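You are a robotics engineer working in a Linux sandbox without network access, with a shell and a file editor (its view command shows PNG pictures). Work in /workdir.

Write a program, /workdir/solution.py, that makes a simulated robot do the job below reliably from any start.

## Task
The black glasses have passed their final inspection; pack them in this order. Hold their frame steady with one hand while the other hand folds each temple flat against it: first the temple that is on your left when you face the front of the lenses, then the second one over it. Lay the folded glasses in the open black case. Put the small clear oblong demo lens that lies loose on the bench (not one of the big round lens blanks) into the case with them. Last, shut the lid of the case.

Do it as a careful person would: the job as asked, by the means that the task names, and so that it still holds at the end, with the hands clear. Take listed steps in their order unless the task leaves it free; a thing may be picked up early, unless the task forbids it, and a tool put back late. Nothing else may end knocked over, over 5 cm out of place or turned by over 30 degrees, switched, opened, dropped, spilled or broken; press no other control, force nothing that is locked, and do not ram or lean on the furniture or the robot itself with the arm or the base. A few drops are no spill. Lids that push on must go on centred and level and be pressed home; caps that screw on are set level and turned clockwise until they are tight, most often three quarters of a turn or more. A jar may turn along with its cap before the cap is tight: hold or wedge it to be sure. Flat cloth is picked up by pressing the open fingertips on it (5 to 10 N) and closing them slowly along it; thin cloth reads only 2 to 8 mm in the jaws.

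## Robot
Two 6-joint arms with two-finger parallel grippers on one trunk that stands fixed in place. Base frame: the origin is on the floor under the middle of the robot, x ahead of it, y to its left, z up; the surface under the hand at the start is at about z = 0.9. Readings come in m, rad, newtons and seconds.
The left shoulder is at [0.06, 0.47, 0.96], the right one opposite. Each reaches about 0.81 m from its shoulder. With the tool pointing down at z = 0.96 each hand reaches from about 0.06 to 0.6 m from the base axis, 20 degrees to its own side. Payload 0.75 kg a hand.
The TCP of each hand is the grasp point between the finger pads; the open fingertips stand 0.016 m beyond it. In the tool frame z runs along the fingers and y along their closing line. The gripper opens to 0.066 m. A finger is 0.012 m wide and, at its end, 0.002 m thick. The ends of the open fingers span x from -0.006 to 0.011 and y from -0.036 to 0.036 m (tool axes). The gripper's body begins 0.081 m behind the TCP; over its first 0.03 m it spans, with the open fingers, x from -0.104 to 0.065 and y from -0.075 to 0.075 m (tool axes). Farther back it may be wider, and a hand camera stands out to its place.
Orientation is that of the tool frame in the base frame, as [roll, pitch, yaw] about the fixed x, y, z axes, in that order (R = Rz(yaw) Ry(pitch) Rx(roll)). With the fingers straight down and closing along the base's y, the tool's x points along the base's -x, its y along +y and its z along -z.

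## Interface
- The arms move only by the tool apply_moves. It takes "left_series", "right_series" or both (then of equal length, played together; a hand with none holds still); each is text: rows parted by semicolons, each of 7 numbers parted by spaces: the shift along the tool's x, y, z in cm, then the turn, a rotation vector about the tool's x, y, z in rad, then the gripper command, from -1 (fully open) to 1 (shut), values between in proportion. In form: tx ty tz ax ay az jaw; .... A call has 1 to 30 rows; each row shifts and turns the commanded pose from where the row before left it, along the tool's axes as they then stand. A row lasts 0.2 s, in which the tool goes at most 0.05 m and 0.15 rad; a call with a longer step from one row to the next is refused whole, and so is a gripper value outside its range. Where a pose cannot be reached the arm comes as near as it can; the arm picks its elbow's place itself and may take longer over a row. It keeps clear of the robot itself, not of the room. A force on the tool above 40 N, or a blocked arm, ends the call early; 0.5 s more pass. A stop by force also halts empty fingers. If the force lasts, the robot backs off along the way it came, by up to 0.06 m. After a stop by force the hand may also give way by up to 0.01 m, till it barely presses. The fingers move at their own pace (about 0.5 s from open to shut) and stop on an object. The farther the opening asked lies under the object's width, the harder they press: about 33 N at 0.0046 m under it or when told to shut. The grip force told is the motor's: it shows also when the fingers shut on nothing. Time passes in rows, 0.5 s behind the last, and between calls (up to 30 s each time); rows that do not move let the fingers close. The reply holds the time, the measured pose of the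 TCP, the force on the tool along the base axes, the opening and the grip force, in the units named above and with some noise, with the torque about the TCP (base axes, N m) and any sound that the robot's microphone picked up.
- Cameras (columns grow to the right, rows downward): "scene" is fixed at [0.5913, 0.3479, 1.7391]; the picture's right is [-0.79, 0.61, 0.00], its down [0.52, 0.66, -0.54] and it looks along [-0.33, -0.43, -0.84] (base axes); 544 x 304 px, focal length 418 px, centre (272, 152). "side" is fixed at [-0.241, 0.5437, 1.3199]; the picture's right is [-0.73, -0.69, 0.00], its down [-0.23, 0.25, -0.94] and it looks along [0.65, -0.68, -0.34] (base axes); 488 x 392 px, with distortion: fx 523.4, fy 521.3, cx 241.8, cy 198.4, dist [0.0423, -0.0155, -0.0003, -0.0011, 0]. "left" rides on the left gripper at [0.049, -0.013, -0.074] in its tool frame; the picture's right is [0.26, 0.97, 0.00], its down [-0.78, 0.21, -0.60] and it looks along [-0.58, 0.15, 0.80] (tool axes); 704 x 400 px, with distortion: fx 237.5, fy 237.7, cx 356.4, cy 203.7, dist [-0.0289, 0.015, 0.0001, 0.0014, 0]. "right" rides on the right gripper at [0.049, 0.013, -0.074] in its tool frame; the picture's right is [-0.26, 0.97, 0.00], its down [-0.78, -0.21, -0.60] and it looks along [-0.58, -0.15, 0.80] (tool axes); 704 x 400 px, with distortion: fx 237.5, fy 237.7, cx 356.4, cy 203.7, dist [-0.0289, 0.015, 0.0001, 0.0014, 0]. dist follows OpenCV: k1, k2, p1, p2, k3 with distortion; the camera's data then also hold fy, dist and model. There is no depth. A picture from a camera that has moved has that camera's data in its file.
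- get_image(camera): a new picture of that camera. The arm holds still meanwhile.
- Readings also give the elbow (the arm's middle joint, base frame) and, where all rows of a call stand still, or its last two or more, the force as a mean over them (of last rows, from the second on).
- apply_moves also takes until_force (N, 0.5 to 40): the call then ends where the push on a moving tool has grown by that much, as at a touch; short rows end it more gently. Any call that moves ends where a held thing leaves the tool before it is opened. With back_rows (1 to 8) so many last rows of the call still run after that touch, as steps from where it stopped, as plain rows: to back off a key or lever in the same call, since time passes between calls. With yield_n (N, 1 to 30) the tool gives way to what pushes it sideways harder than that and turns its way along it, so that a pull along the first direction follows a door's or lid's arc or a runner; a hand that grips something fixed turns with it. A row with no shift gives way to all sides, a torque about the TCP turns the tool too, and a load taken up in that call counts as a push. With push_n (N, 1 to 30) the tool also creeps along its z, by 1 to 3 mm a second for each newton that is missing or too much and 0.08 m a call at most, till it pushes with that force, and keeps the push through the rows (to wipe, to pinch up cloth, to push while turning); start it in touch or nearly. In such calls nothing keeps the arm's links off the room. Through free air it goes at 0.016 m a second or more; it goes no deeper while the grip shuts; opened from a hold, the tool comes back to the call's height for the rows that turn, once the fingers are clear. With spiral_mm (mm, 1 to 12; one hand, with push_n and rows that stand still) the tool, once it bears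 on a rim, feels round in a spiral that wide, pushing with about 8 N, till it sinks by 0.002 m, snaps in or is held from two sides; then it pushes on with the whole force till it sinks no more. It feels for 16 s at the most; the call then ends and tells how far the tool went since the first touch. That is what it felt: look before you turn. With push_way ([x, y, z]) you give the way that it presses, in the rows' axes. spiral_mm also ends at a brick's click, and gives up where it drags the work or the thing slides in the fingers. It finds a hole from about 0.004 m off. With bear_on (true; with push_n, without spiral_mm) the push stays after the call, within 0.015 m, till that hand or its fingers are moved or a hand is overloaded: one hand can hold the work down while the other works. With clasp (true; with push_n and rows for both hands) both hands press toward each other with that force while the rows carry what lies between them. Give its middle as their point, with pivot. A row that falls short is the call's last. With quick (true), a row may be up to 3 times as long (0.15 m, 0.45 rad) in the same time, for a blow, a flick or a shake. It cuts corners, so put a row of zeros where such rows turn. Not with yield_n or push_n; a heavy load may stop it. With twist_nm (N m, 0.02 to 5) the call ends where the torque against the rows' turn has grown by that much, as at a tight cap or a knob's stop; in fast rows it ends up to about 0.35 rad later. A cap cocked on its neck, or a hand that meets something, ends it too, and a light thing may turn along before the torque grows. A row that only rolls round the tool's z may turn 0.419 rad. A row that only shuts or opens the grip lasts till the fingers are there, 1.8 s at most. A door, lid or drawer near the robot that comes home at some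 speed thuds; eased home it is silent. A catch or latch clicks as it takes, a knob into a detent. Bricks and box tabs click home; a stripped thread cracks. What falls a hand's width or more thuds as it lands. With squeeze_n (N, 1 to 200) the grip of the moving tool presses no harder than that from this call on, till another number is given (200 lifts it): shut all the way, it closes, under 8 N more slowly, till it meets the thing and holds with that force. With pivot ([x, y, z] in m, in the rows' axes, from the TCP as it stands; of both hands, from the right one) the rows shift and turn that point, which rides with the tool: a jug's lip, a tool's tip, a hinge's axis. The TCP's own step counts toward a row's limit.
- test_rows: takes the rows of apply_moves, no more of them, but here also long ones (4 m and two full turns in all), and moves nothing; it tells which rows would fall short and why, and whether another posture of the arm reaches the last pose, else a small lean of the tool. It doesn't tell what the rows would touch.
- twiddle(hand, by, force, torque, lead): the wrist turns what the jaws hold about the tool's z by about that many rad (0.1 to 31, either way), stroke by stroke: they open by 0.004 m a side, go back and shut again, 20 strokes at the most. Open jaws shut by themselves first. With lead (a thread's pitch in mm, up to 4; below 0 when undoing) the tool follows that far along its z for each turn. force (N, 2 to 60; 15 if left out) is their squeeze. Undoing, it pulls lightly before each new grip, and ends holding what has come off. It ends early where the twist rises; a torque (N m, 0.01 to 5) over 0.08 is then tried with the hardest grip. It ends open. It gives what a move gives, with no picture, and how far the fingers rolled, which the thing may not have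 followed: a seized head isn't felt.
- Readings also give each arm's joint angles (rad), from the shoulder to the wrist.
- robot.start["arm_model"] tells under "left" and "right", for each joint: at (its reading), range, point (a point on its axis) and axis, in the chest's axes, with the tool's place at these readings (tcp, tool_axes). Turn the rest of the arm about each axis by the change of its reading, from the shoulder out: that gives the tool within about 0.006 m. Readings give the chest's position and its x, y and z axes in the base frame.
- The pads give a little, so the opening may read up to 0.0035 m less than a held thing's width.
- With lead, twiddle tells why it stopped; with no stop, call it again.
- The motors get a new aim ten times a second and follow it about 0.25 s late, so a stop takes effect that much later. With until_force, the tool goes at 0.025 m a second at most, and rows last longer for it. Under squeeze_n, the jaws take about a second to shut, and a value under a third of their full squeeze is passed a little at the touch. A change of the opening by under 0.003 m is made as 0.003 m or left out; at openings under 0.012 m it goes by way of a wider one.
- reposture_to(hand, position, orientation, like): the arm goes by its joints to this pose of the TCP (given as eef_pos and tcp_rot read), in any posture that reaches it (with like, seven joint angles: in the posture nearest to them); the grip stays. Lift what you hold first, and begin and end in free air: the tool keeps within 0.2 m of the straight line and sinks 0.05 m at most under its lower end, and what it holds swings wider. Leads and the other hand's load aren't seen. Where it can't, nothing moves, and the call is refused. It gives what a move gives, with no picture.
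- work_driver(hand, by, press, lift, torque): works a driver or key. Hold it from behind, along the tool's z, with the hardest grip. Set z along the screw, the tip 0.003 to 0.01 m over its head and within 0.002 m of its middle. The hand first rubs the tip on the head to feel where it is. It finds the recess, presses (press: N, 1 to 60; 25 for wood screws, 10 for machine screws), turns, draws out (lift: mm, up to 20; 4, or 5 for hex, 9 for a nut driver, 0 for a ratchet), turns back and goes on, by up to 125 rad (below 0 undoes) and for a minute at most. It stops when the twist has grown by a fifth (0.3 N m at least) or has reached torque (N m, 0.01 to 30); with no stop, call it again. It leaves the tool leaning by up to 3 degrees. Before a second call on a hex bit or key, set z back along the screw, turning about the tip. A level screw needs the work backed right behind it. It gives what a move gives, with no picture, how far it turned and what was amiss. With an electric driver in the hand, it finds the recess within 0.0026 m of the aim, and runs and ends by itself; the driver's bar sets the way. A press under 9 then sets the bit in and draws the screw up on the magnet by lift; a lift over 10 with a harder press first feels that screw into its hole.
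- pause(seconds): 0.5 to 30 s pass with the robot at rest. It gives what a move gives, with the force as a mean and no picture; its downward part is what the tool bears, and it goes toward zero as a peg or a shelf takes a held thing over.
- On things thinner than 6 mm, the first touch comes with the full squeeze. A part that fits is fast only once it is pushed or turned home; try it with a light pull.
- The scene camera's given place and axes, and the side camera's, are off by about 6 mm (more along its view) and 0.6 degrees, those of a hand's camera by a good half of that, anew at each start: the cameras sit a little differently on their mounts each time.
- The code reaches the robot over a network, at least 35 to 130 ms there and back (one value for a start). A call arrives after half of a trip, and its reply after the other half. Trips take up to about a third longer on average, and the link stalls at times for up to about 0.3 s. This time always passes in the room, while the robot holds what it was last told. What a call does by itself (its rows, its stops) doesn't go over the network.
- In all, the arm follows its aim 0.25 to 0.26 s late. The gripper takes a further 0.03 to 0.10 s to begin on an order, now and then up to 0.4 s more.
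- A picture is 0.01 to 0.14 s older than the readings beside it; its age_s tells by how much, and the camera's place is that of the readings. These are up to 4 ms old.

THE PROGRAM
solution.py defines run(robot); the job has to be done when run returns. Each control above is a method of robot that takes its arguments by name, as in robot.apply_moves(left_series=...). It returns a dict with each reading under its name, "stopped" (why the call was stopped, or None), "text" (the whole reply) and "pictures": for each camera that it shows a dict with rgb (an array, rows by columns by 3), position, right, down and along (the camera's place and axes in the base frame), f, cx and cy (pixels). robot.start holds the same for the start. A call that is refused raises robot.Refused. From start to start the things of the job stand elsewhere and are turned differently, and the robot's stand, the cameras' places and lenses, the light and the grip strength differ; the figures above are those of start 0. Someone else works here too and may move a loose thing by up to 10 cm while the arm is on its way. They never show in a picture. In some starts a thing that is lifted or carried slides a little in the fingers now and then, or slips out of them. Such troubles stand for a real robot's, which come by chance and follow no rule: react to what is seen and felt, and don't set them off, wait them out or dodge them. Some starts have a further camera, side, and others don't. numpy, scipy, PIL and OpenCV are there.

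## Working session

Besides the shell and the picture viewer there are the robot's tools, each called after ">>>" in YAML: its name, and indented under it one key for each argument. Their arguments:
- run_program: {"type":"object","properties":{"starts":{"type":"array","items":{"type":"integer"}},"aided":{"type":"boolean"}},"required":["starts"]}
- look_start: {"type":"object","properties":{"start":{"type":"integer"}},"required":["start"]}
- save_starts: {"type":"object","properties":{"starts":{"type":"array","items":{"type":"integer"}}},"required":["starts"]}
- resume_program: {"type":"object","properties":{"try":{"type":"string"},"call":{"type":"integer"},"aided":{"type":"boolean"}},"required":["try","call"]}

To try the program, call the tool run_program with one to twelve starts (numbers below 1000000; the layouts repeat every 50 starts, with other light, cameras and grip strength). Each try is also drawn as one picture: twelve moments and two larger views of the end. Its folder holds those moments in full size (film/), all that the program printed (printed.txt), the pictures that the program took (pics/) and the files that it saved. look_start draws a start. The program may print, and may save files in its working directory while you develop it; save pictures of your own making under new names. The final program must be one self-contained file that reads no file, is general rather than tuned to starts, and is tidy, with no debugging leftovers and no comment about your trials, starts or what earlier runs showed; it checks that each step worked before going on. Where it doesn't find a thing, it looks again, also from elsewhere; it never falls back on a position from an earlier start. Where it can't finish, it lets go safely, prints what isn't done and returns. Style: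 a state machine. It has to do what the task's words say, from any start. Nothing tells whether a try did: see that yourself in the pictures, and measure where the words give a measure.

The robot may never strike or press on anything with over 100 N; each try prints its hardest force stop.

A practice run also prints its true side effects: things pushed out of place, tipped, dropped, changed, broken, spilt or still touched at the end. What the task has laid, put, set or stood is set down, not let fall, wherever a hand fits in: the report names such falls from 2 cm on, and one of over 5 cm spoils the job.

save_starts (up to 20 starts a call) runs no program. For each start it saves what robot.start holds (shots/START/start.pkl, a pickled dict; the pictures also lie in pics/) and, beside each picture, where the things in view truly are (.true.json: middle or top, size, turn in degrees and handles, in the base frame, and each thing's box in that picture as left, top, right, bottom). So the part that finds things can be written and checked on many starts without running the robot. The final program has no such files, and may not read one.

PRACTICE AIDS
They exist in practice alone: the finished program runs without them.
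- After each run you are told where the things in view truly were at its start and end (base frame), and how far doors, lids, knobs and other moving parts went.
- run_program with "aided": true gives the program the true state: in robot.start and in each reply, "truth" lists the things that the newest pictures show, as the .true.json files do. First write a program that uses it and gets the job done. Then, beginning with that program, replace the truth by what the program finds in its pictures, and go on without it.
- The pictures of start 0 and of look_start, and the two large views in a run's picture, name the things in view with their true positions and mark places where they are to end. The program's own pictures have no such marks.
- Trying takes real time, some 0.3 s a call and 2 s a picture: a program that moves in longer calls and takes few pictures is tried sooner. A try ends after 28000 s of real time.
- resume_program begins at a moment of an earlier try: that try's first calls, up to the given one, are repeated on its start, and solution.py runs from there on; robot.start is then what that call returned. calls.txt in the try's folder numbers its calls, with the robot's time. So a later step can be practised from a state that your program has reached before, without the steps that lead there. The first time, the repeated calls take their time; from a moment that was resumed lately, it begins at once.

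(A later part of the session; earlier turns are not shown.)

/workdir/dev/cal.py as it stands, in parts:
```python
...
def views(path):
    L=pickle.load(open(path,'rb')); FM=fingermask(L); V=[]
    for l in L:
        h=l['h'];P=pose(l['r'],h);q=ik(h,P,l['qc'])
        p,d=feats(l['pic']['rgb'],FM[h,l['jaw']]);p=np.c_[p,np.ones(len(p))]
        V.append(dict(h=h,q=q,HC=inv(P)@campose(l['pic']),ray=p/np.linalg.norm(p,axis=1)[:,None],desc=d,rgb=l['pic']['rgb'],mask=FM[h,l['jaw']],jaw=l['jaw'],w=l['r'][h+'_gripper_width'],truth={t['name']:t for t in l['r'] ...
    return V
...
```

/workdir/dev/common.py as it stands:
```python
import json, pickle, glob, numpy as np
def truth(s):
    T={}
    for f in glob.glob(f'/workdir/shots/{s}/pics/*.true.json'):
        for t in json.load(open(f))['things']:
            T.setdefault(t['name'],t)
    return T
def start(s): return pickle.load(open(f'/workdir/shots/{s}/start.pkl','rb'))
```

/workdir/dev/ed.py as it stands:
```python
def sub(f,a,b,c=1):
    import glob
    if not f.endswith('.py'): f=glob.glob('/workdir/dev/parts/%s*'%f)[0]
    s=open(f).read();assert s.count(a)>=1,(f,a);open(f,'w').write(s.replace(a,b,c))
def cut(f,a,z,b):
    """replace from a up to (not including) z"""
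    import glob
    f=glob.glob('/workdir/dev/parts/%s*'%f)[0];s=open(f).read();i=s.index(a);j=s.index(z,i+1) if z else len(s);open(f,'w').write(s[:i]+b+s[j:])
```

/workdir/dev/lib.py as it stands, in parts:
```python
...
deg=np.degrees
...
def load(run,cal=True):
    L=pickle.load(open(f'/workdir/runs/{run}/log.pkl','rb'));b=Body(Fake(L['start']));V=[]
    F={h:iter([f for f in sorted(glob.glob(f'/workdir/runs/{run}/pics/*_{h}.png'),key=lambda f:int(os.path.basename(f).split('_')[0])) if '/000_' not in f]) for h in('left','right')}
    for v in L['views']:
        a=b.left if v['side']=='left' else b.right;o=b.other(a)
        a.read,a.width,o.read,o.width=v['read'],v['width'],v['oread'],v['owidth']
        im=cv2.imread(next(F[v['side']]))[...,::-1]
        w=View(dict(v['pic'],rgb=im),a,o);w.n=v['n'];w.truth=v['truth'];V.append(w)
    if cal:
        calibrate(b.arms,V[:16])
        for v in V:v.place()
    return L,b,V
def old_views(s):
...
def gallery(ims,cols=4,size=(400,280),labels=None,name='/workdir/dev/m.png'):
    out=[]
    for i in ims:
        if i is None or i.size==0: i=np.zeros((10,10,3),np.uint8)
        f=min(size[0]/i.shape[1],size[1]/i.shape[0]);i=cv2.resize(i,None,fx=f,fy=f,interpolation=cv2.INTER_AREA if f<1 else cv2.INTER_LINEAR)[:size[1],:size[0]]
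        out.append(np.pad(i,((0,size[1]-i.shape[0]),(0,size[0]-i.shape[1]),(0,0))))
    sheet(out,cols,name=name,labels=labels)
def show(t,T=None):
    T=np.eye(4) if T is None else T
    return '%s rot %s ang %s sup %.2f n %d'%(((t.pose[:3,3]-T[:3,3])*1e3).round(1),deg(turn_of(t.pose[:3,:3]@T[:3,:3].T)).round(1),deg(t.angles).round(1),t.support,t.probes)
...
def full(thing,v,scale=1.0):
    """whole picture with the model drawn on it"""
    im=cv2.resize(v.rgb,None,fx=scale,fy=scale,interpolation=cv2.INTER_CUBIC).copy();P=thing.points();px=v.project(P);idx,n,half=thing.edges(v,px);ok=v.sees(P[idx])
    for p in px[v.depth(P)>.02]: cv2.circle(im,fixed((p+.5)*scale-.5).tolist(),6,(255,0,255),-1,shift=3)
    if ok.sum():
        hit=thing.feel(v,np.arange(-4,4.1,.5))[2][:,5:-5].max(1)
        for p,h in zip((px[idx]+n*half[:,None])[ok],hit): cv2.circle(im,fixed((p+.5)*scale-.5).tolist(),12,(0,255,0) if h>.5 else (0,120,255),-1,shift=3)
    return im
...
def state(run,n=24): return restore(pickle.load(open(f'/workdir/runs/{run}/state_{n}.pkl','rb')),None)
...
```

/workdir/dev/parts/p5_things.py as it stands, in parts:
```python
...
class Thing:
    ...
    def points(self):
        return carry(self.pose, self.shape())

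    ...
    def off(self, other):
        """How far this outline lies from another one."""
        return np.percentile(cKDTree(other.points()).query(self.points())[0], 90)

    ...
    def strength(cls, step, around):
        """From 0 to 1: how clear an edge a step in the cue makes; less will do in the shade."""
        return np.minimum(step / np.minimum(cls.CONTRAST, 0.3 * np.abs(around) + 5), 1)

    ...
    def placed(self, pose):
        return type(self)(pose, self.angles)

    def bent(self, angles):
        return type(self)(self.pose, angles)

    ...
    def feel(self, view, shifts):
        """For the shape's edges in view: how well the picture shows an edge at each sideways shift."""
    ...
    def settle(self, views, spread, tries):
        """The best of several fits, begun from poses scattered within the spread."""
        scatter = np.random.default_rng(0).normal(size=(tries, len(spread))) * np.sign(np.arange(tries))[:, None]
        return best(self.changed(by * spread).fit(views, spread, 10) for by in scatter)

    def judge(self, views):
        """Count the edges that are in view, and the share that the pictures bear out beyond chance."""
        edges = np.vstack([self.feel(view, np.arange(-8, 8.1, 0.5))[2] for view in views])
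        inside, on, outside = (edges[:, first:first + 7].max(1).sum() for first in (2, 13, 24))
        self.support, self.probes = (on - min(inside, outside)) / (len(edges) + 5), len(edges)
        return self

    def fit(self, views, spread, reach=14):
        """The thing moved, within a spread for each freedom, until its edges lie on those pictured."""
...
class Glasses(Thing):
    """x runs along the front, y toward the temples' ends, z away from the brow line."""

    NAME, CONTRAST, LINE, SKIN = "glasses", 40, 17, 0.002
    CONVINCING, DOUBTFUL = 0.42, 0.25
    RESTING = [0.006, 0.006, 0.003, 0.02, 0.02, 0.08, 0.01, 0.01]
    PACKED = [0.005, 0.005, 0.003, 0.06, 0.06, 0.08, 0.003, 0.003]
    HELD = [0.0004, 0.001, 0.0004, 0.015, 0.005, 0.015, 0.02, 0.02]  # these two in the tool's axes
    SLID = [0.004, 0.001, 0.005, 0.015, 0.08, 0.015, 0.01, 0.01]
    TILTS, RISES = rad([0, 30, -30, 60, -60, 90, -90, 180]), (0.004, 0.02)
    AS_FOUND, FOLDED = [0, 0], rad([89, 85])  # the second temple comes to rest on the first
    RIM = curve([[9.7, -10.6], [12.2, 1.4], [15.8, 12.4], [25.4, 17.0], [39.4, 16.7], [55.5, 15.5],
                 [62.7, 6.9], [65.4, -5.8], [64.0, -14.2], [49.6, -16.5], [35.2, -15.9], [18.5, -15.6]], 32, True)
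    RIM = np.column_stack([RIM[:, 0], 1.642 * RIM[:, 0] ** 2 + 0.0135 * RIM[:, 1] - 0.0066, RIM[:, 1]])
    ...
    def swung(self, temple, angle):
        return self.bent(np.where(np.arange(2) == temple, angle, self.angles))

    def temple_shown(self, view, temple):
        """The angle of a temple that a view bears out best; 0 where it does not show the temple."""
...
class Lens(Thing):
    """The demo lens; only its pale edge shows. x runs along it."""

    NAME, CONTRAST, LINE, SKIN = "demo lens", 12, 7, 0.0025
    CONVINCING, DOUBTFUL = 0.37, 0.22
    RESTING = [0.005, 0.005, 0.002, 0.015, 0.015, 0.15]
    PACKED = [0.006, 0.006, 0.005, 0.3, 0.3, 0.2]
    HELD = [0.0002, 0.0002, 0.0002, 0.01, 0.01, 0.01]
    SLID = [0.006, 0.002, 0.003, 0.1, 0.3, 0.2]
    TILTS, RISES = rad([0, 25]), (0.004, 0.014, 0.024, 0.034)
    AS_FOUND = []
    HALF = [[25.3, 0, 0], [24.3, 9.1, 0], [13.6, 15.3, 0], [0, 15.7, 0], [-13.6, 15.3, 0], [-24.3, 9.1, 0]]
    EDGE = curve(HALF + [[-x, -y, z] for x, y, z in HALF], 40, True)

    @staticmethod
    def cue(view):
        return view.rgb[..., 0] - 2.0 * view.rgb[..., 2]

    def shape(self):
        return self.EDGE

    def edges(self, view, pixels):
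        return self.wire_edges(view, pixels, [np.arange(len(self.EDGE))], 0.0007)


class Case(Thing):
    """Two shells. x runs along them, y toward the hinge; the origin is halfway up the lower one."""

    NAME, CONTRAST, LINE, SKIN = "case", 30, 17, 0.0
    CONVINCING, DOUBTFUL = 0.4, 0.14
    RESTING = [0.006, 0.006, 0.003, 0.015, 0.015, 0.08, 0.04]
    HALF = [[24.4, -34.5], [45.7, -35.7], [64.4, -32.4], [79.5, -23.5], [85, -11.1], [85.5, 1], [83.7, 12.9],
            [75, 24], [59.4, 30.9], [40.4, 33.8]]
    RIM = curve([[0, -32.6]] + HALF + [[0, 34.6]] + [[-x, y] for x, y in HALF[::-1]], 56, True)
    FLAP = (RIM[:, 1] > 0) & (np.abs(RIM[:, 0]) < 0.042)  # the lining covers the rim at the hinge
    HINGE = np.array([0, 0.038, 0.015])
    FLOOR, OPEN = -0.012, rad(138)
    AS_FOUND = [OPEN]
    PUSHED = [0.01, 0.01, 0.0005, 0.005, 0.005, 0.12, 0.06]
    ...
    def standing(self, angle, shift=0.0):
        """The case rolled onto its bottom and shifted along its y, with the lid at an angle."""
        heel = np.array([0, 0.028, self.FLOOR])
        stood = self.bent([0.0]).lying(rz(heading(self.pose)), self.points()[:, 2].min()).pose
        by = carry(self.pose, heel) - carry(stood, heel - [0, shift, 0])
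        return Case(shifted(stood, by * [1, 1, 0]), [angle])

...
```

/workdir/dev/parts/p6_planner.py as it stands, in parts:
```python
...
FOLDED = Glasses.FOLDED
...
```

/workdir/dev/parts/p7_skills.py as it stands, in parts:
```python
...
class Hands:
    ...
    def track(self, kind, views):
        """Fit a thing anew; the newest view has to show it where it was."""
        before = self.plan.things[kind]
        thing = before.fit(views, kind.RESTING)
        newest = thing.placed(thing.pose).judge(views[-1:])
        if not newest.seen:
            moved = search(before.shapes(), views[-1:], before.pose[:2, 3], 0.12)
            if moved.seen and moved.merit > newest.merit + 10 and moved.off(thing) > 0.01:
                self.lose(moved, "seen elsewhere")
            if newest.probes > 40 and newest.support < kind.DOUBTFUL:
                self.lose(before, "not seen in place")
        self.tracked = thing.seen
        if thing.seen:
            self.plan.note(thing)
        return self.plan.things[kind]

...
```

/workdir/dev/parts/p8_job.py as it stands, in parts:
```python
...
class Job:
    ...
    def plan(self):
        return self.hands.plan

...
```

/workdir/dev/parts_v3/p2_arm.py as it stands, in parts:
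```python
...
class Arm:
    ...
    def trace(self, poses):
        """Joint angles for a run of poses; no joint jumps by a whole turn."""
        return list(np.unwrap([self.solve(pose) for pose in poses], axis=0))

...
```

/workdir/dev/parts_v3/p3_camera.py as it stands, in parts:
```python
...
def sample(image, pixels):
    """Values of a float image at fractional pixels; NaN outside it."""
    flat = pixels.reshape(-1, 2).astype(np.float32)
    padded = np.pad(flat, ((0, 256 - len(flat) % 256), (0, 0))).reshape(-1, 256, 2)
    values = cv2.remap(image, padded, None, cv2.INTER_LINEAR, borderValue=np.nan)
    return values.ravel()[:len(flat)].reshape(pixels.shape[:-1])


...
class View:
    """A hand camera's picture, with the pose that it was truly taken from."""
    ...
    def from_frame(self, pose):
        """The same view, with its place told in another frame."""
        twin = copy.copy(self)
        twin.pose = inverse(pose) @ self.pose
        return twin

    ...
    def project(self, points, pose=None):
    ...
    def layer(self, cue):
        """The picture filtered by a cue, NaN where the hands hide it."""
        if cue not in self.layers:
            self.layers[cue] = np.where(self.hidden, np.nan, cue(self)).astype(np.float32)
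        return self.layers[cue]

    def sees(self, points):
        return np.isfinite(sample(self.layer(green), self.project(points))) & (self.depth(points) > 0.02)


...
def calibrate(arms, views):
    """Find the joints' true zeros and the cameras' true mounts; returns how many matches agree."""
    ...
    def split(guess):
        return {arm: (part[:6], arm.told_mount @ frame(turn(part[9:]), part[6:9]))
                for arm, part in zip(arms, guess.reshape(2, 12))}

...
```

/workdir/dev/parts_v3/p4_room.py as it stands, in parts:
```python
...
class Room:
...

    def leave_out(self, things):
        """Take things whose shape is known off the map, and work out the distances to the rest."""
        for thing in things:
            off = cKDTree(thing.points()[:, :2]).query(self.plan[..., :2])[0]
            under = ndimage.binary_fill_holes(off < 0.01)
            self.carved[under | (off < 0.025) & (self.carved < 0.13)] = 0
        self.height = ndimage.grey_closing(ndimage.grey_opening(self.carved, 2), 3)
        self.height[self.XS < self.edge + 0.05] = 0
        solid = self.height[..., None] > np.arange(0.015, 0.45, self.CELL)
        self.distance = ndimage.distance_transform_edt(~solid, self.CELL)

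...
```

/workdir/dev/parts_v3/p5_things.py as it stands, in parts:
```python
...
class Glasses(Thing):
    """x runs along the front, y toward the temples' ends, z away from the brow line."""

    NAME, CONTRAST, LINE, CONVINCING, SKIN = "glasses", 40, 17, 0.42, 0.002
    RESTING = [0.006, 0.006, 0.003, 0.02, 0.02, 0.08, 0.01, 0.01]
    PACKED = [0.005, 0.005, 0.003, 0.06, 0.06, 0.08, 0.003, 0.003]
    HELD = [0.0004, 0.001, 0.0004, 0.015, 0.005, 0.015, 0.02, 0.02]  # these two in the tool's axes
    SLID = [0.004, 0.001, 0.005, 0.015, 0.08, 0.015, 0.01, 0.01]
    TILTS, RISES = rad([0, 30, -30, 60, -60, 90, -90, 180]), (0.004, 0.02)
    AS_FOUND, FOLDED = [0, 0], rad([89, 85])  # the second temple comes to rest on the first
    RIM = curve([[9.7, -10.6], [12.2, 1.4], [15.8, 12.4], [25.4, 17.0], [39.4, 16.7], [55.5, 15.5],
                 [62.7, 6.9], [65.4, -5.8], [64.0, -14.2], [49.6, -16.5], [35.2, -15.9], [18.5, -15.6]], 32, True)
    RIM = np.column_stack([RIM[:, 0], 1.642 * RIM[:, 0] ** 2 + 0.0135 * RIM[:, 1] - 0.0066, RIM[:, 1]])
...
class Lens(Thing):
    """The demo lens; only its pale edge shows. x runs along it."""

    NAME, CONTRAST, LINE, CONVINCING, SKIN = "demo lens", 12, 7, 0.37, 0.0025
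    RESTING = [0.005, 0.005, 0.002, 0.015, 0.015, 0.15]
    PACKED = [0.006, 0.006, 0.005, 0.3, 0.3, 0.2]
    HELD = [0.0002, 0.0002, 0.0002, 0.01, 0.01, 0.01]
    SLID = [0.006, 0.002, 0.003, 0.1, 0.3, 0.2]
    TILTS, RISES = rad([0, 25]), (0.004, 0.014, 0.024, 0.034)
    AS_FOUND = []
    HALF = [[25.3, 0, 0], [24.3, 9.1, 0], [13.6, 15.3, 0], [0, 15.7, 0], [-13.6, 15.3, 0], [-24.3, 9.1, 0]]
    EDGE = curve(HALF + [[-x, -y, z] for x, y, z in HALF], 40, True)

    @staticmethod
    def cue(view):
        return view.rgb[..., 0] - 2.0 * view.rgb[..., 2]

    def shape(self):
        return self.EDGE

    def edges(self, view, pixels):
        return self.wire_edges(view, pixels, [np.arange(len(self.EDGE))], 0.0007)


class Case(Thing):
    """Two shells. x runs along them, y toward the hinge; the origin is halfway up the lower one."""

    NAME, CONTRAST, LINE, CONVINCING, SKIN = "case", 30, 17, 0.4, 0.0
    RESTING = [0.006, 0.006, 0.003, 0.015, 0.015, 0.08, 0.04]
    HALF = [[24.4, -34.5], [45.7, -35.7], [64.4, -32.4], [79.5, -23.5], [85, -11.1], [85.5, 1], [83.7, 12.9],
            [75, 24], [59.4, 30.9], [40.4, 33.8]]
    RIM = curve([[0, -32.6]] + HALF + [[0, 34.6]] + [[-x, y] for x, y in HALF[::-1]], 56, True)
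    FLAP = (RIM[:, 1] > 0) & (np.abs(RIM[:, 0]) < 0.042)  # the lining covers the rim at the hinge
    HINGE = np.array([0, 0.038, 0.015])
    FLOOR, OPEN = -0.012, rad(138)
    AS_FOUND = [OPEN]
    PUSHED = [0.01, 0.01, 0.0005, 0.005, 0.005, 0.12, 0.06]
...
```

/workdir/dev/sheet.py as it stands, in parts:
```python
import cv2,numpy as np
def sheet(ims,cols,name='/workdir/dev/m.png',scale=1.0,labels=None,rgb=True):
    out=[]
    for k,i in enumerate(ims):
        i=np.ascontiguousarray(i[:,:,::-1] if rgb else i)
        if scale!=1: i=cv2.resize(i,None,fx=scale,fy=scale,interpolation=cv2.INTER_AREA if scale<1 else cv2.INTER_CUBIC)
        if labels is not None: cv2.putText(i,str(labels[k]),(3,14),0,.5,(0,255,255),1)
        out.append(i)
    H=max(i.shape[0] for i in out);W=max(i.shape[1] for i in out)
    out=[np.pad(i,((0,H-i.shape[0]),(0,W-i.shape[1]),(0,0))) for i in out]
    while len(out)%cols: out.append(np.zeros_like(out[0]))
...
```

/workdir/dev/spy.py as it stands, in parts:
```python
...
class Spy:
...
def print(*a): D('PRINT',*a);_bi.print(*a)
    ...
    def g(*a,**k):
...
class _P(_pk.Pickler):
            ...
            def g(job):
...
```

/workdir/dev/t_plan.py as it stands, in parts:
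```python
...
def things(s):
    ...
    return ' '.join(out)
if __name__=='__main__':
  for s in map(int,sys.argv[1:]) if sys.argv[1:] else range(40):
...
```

View /workdir/dev/m.png

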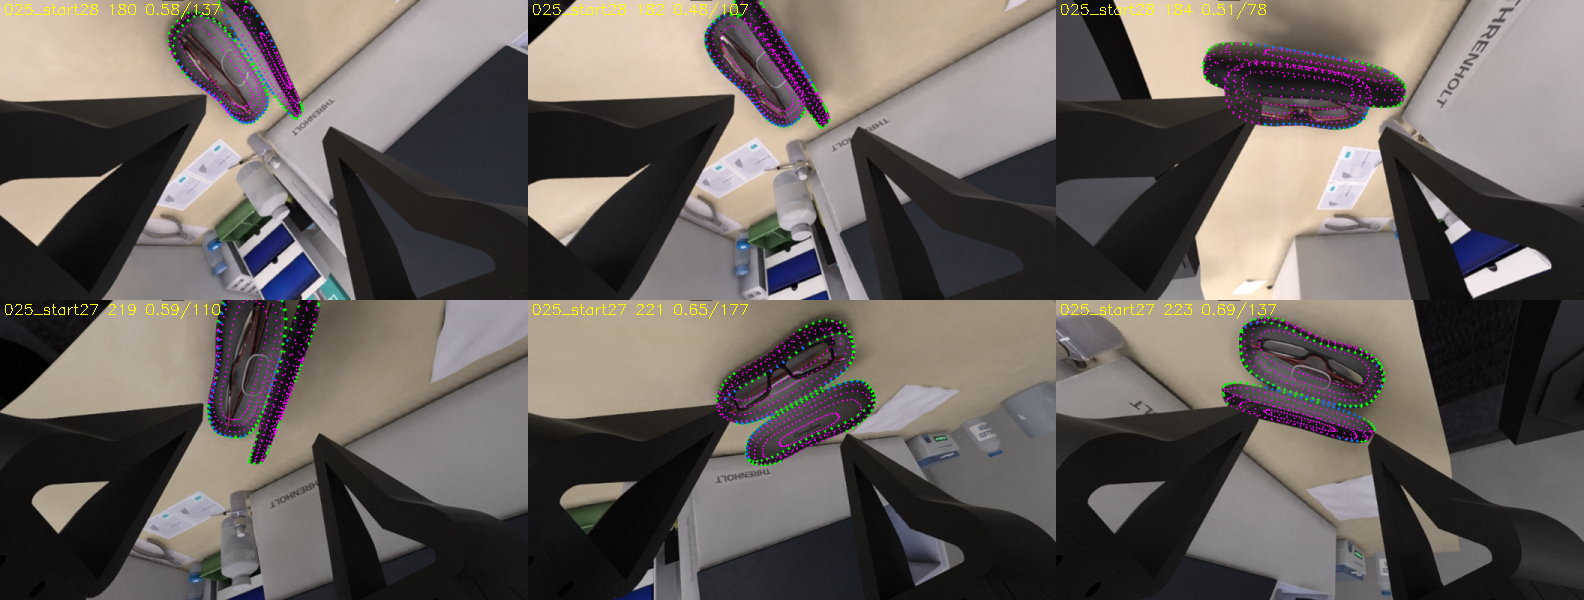

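```bash
cd /workdir/dev; cat > t_x.py <<'E'
from lib import *
L,b,V=load('025_start28');c=state('025_start28',166).plan.things[Case].standing(rad(76));W=[v for v in V if v.n in range(178,185)]
for a in np.linspace(0,Case.OPEN,12):
    t=c.bent([a]).settle(W,Case.PUSHED,3);print(round(deg(a)),show(t),round(t.merit))
L,b,V=load('025_start24');ims=[];lab=[]
for n in (67,69,71,73):
    v=[v for v in V if v.n==n][0];v=v.from_frame(v.tool);g=list(state('025_start24',57).plan.held.values())[0]
    ang=L['log'][n-1][4]['right temple']['now'];f=g.swung(1,0).fit([v],g.HELD,20)
    ims.append(full(f.swung(1,rad(ang)),v,1.0)[:260,100:600]);lab.append(f'{n} true {ang} shown {deg(f.temple_shown(v,1)):.1f}');ims.append(v.rgb[:260,100:600]);lab.append('')
gallery(ims[2:],2,(750,390),lab[2:])
E
python3 t_x.py
```

```text
0 [426.  146.5 910.4] rot [-0.1  0.3  4. ] ang [-9.2] sup 0.52 n 142 46
13 [425.8 146.7 910.1] rot [-0.1  0.4  4.2] ang [-7.5] sup 0.53 n 143 48
25 [425.3 155.7 910.4] rot [-0.1  0.1 13.4] ang [24.] sup 0.24 n 158 7
38 [424.7 155.3 910.5] rot [-0.   0.1 12.9] ang [32.1] sup 0.17 n 173 -4
50 [426.9 158.4 910.6] rot [0. 0. 4.] ang [38.9] sup 0.16 n 202 -9
63 [426.2 147.1 911. ] rot [-0.1  0.1  4.3] ang [84.2] sup 0.52 n 322 102
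75 [426.2 147.  910.9] rot [-0.1  0.1  4.3] ang [84.3] sup 0.53 n 321 105
88 [426.2 146.8 910.7] rot [-0.1  0.2  4.3] ang [85.1] sup 0.49 n 325 95
100 [424.2 156.3 910.7] rot [-0.1  0.1 14.7] ang [96.9] sup 0.16 n 354 -13
113 [424.4 156.1 910.6] rot [-0.1  0.2 14.2] ang [109.9] sup 0.14 n 455 -25
125 [424.3 156.1 910.6] rot [-0.1  0.1 14.4] ang [124.7] sup 0.12 n 477 -37
138 [424.3 156.1 910.6] rot [-0.1  0.1 14.4] ang [136.3] sup 0.13 n 451 -30
```

View /workdir/dev/m.png

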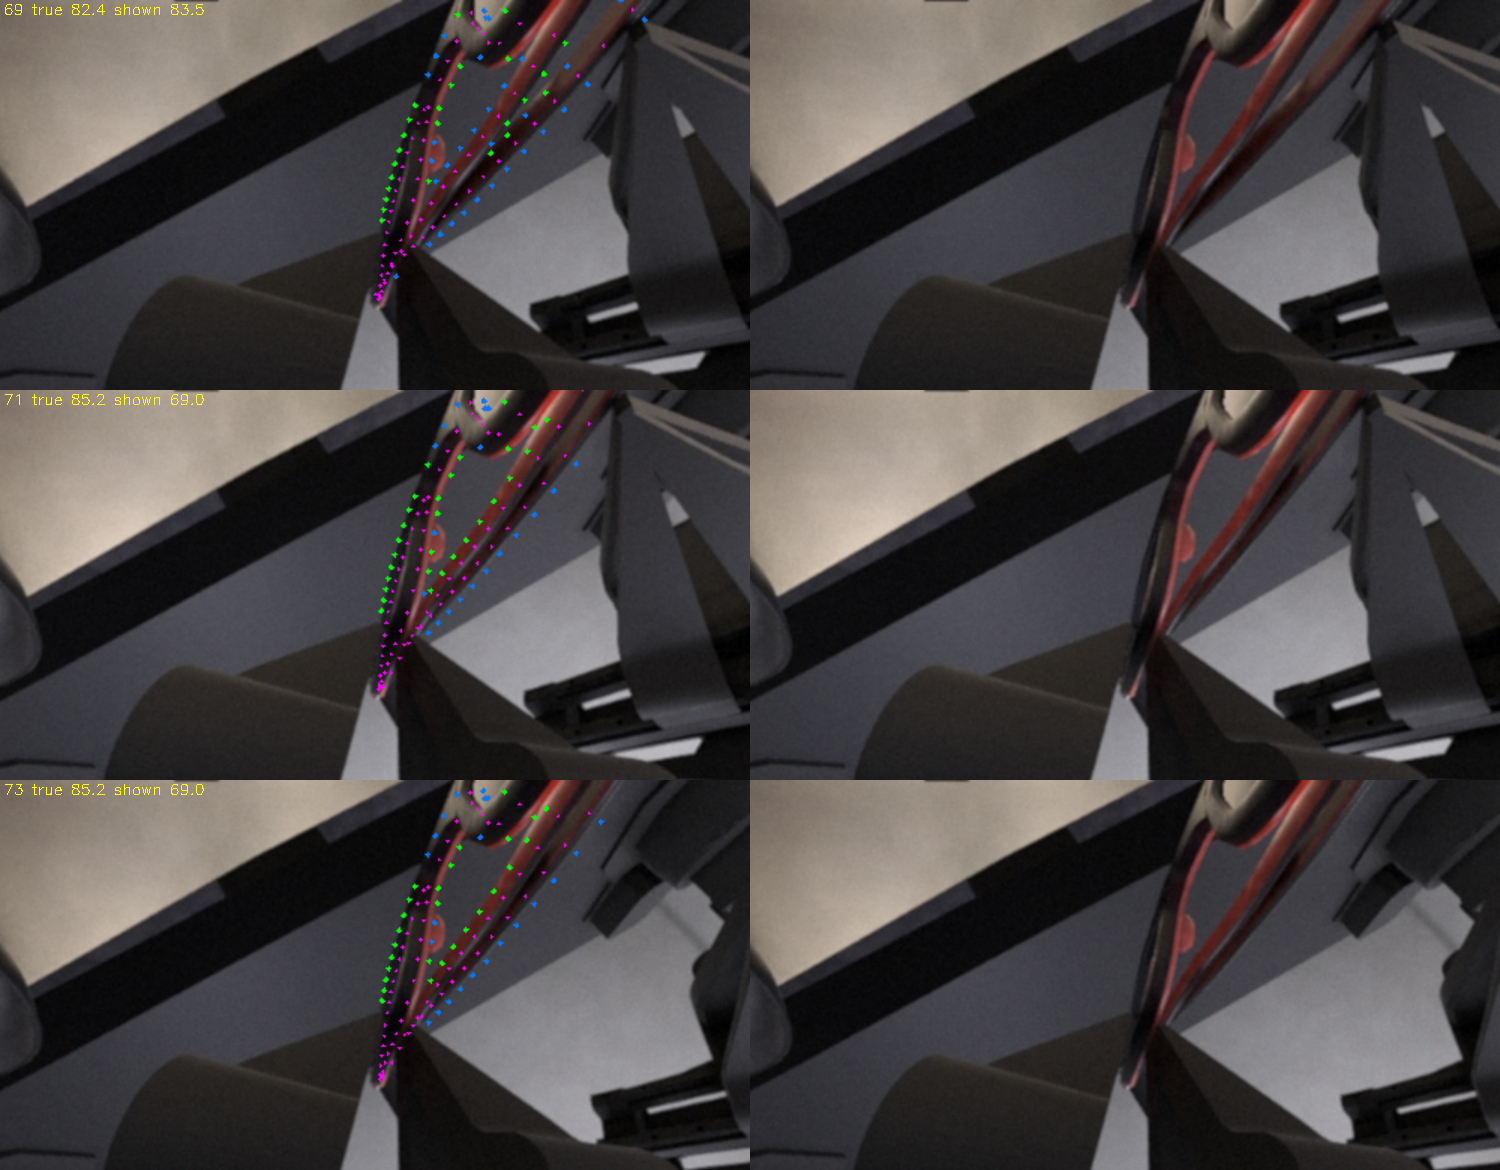

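```bash
cd /workdir/dev; cat > t_x.py <<'E'
from lib import *
ims=[];lab=[]
for run,ns,n0 in (('025_start27',(179,181),177),):
    L,b,V=load(run)
    c=state(run,n0).plan.things[Case]
    W=[v for v in V if v.n in ns];f=c.fit(W,Case.RESTING);print(show(c),show(f))
    for v in W:
        for t in (c,f): t=t.placed(t.pose).judge([v]);ims.append(full(t,v));lab.append(f'{run} {v.n} {t.support:.2f}/{t.probes}')
gallery(ims,2,(704,400),lab)
E
python3 t_x.py
```

```text
[456.3 214.3 913.4] rot [ -0.   -0.  -46.5] ang [71.4] sup 0.00 n 0 [465.1 218.1 909.3] rot [  0.1  -0.7 -52.9] ang [67.4] sup 0.24 n 104
```

View /workdir/dev/m.png

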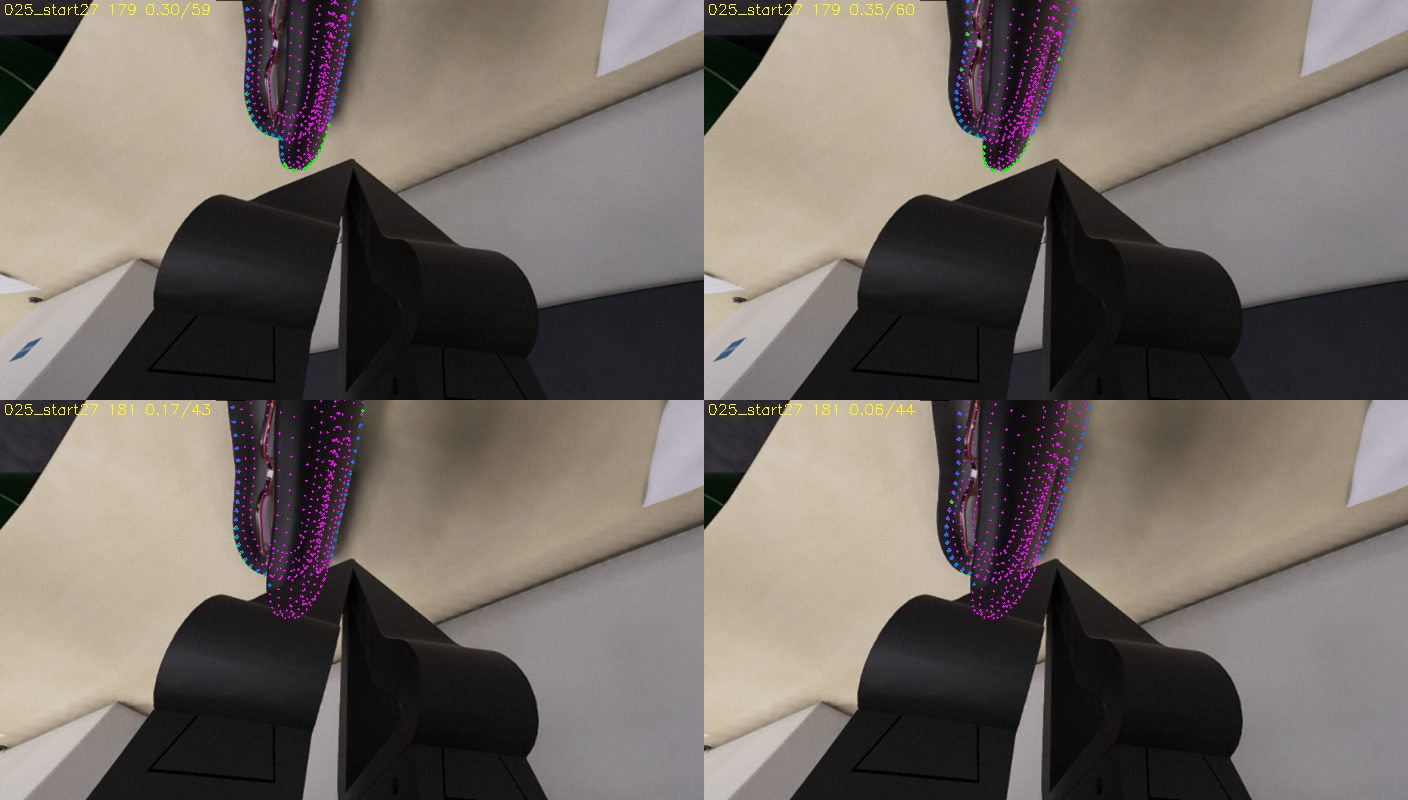

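```bash
cd /workdir/dev; python3 - <<'E'
from ed import *
sub('p5','''    NAME, CONTRAST, LINE, SKIN = "glasses", 40, 17, 0.002
    CONVINCING, DOUBTFUL = 0.42, 0.25
''','''    NAME, CONTRAST, LINE, CONVINCING, SKIN = "glasses", 40, 17, 0.42, 0.002
''')
sub('p5','''    NAME, CONTRAST, LINE, SKIN = "demo lens", 12, 7, 0.0025
    CONVINCING, DOUBTFUL = 0.37, 0.22
''','''    NAME, CONTRAST, LINE, CONVINCING, SKIN = "demo lens", 12, 7, 0.37, 0.0025
''')
sub('p5','''    NAME, CONTRAST, LINE, SKIN = "case", 30, 17, 0.0
    CONVINCING, DOUBTFUL = 0.4, 0.14
''','''    NAME, CONTRAST, LINE, CONVINCING, SKIN = "case", 30, 17, 0.4, 0.0
''')
sub('p7','''            if newest.probes > 40 and newest.support < kind.DOUBTFUL:
''','''            covered = kind is Case and self.plan.room.bare_share(views[-1], before.points()) < 0.05
            if newest.probes > 40 and newest.support < 0.6 * kind.CONVINCING and not covered:
''')
sub('p4','''    def leave_out(self, things):''','''    def bare_share(self, view, points):
        """The share of these points at which a view shows the bench instead."""
        shown = sample(view.layer(self.bare), view.project(points[view.sees(points)]))
        return shown.sum() / (len(shown) + 1)

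    def leave_out(self, things):''')
sub('lib.py','''    if cal:
        calibrate(b.arms,V[:16])
''','''    if cal:
        f=glob.glob(f'/workdir/runs/{run}/state_24.pkl')
        if f and cal!='new':
            for a,x in zip(b.arms,pickle.load(open(f[0],'rb'))['arms']): a.zero,a.mount=x['zero'],x['mount']
        else: calibrate(b.arms,V[:16])
''')
E
cat > t_temple_data.py <<'E'
from lib import *
import re
D=[]
for r in sorted(glob.glob('/workdir/runs/02[0-9]_*')):
    run=os.path.basename(r)
    if not os.path.exists(r+'/state_24.pkl'): continue
    L,b,V=load(run);cur=None;k=0
    for line in open(r+'/trace.txt'):
        w=line.split()
        if len(w)>2 and w[2] in('FOLD_FIRST','FOLD_SECOND'): cur=(int(w[0]),int(w[2]=='FOLD_SECOND'));k=0
        if len(w)>2 and w[2]=='temple':
            n=int(w[0]);v=[v for v in V if v.n==n][0];f=[f for f in L['fits'] if f[1]=='load' and f[0]<=n][-1]
            T=L['log'][n-1][4]
            if 'left temple' not in T: continue
            a=[T['left temple']['now'],T['right temple']['now']]
            u=v.from_frame(v.tool);u.arm=u.other=None;u.layers={}
            D.append(dict(run=run,n=n,temple=cur[1],k=k,pose=f[3],angles=f[4],true=a,view=u.__dict__));k+=1
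pickle.dump(D,open('/tmp/temples.pkl','wb'));print(len(D))
E
time python3 t_temple_data.py
```

```text
284
real	0m43.864s
user	1m22.754s
sys	0m3.402s
```

```bash
cd /workdir/dev; cat > t_temple.py <<'E'
from lib import *
D=pickle.load(open('/tmp/temples.pkl','rb'))
for d in D:
    v=View.__new__(View);v.__dict__.update(d['view']);d['v']=v
    g=Glasses(d['pose'],[0 if d['temple']==0 else rad(min(d['true'][0],89)),0]);d['g']=g.fit([v],g.HELD,20)
def region(g,view,temple,k_out=1.3,px_out=2,base=0.3):
    strand=g.STRANDS[3+temple]
    def gain(angle):
        t=g.swung(temple,angle);P=t.points();px=view.project(P)
        index,normal,half=t.edges(view,px);ok=np.isin(index,strand)&view.sees(P[index]);index,normal,half=index[ok],normal[ok],half[ok]
        if not len(index): return 0
        cue=view.layer(g.cue)
        at=lambda off:sample(cue,px[index,None]+normal[:,None]*off[...,None])
        inside=at(half[:,None]*np.linspace(-.6,.6,5)).mean(1);out=at(half[:,None]*k_out+px_out+np.arange(3)).mean(1)
        s=g.strength(np.maximum(out-inside,0),out);ok=np.isfinite(s)
        m=np.full(115,np.inf);np.minimum.at(m,index[ok],s[ok]);m=m[np.isfinite(m)]
        return (m-base).sum()
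    A=np.arange(0,g.FOLDED[temple]+.005,rad(.5));G=np.array([gain(a) for a in A]);return A,G
def edge(g,view,temple,two=False,sig=2.5):
    shifts=np.arange(-2*sig+1,2*sig-.9,.5)
    def gain(angle):
        index,_,edges=g.swung(temple,angle).feel(view,shifts)
        ok=np.isin(index,g.STRANDS[3+temple]);hits=(edges*np.exp(-.5*(shifts/sig)**2)).max(1)[ok]
        if two:
            m=np.full(115,np.inf);np.minimum.at(m,index[ok],hits);hits=np.sqrt(hits*m[index[ok]])
        return (hits-.3).sum()
    A=np.arange(0,g.FOLDED[temple]+.005,rad(.5));return A,np.array([gain(a) for a in A])
if __name__=='__main__':
    for d in D:
        d['edge']=edge(d['g'],d['v'],d['temple']);d['region']=region(d['g'],d['v'],d['temple'])
    pickle.dump([{k:d[k] for k in('run','n','temple','k','true','edge','region')} for d in D],open('/tmp/curves.pkl','wb'))
E
time python3 t_temple.py; cat > t_x.py <<'E'
import pickle,numpy as np
D=pickle.load(open('/tmp/curves.pkl','rb'));deg=np.degrees
for name,f in (('edge',lambda d:d['edge'][1]),('region',lambda d:d['region'][1]),('sum',lambda d:d['edge'][1]/2+d['region'][1])):
    E=[];bad=[];pk=[];fp=[]
    for d in D:
        A=deg(d['edge'][0]);G=f(d);t=d['true'][d['temple']];a=A[G.argmax()]
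        if t>50:
            E.append(a-t);near=np.abs(A-t)<4;pk.append(G[near].max());fp.append(G[np.abs(A-t)>7].max())
            if abs(a-t)>3 or G.max()<2: bad.append((d['run'][-10:],d['n'],t,round(a,1),round(G.max(),1)))
        else: fp.append(G[np.abs(A-t)>10].max())
    print(name,len(E),'err',np.percentile(E,[2,10,50,90,98]).round(1),'true peak',np.percentile(pk,[0,2,10,50]).round(1),'false',np.percentile(fp,[50,90,98,100]).round(1));print('  ',len(bad),[b for b in bad if b[0]!='25_start24'][:12],[b[1:] for b in bad if b[0]=='25_start24'][:4])
E
python3 t_x.py
```

```text
edge 226 err [-18.7 -16.7  -0.5   0.4   1.2] true peak [-1.9 -1.6 -1.1  6.6] false [0.  2.8 4.4 5. ]
   51 [('022_start5', 80, 85.1, np.float64(60.5), np.float64(1.4)), ('24_start11', 89, 85.2, np.float64(84.5), np.float64(1.9)), ('24_start13', 67, 85.2, np.float64(84.5), np.float64(1.6)), ('24_start14', 59, 85.2, np.float64(85.0), np.float64(0.8)), ('24_start16', 62, 85.2, np.float64(84.5), np.float64(1.1))] [(71, 85.2, np.float64(69.0), np.float64(2.6)), (73, 85.2, np.float64(69.0), np.float64(4.1)), (76, 85.2, np.float64(69.0), np.float64(4.4)), (82, 85.2, np.float64(69.0), np.float64(2.8))]
region 226 err [-1.5 -0.9 -0.2  0.8  1.5] true peak [1.5 3.5 4.5 6.3] false [0.1 0.8 1.8 2.7]
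   2 [('022_start5', 65, 78.4, np.float64(81.5), np.float64(4.8)), ('022_start5', 80, 85.1, np.float64(85.0), np.float64(1.5))] []
sum 226 err [-1.  -0.5 -0.2  0.6  1.2] true peak [2.  5.  5.9 9. ] false [0.  1.5 2.1 2.3]
   1 [('022_start5', 80, 85.1, np.float64(85.0), np.float64(2.0))] []
real	3m14.601s
user	3m13.779s
sys	0m0.744s
```

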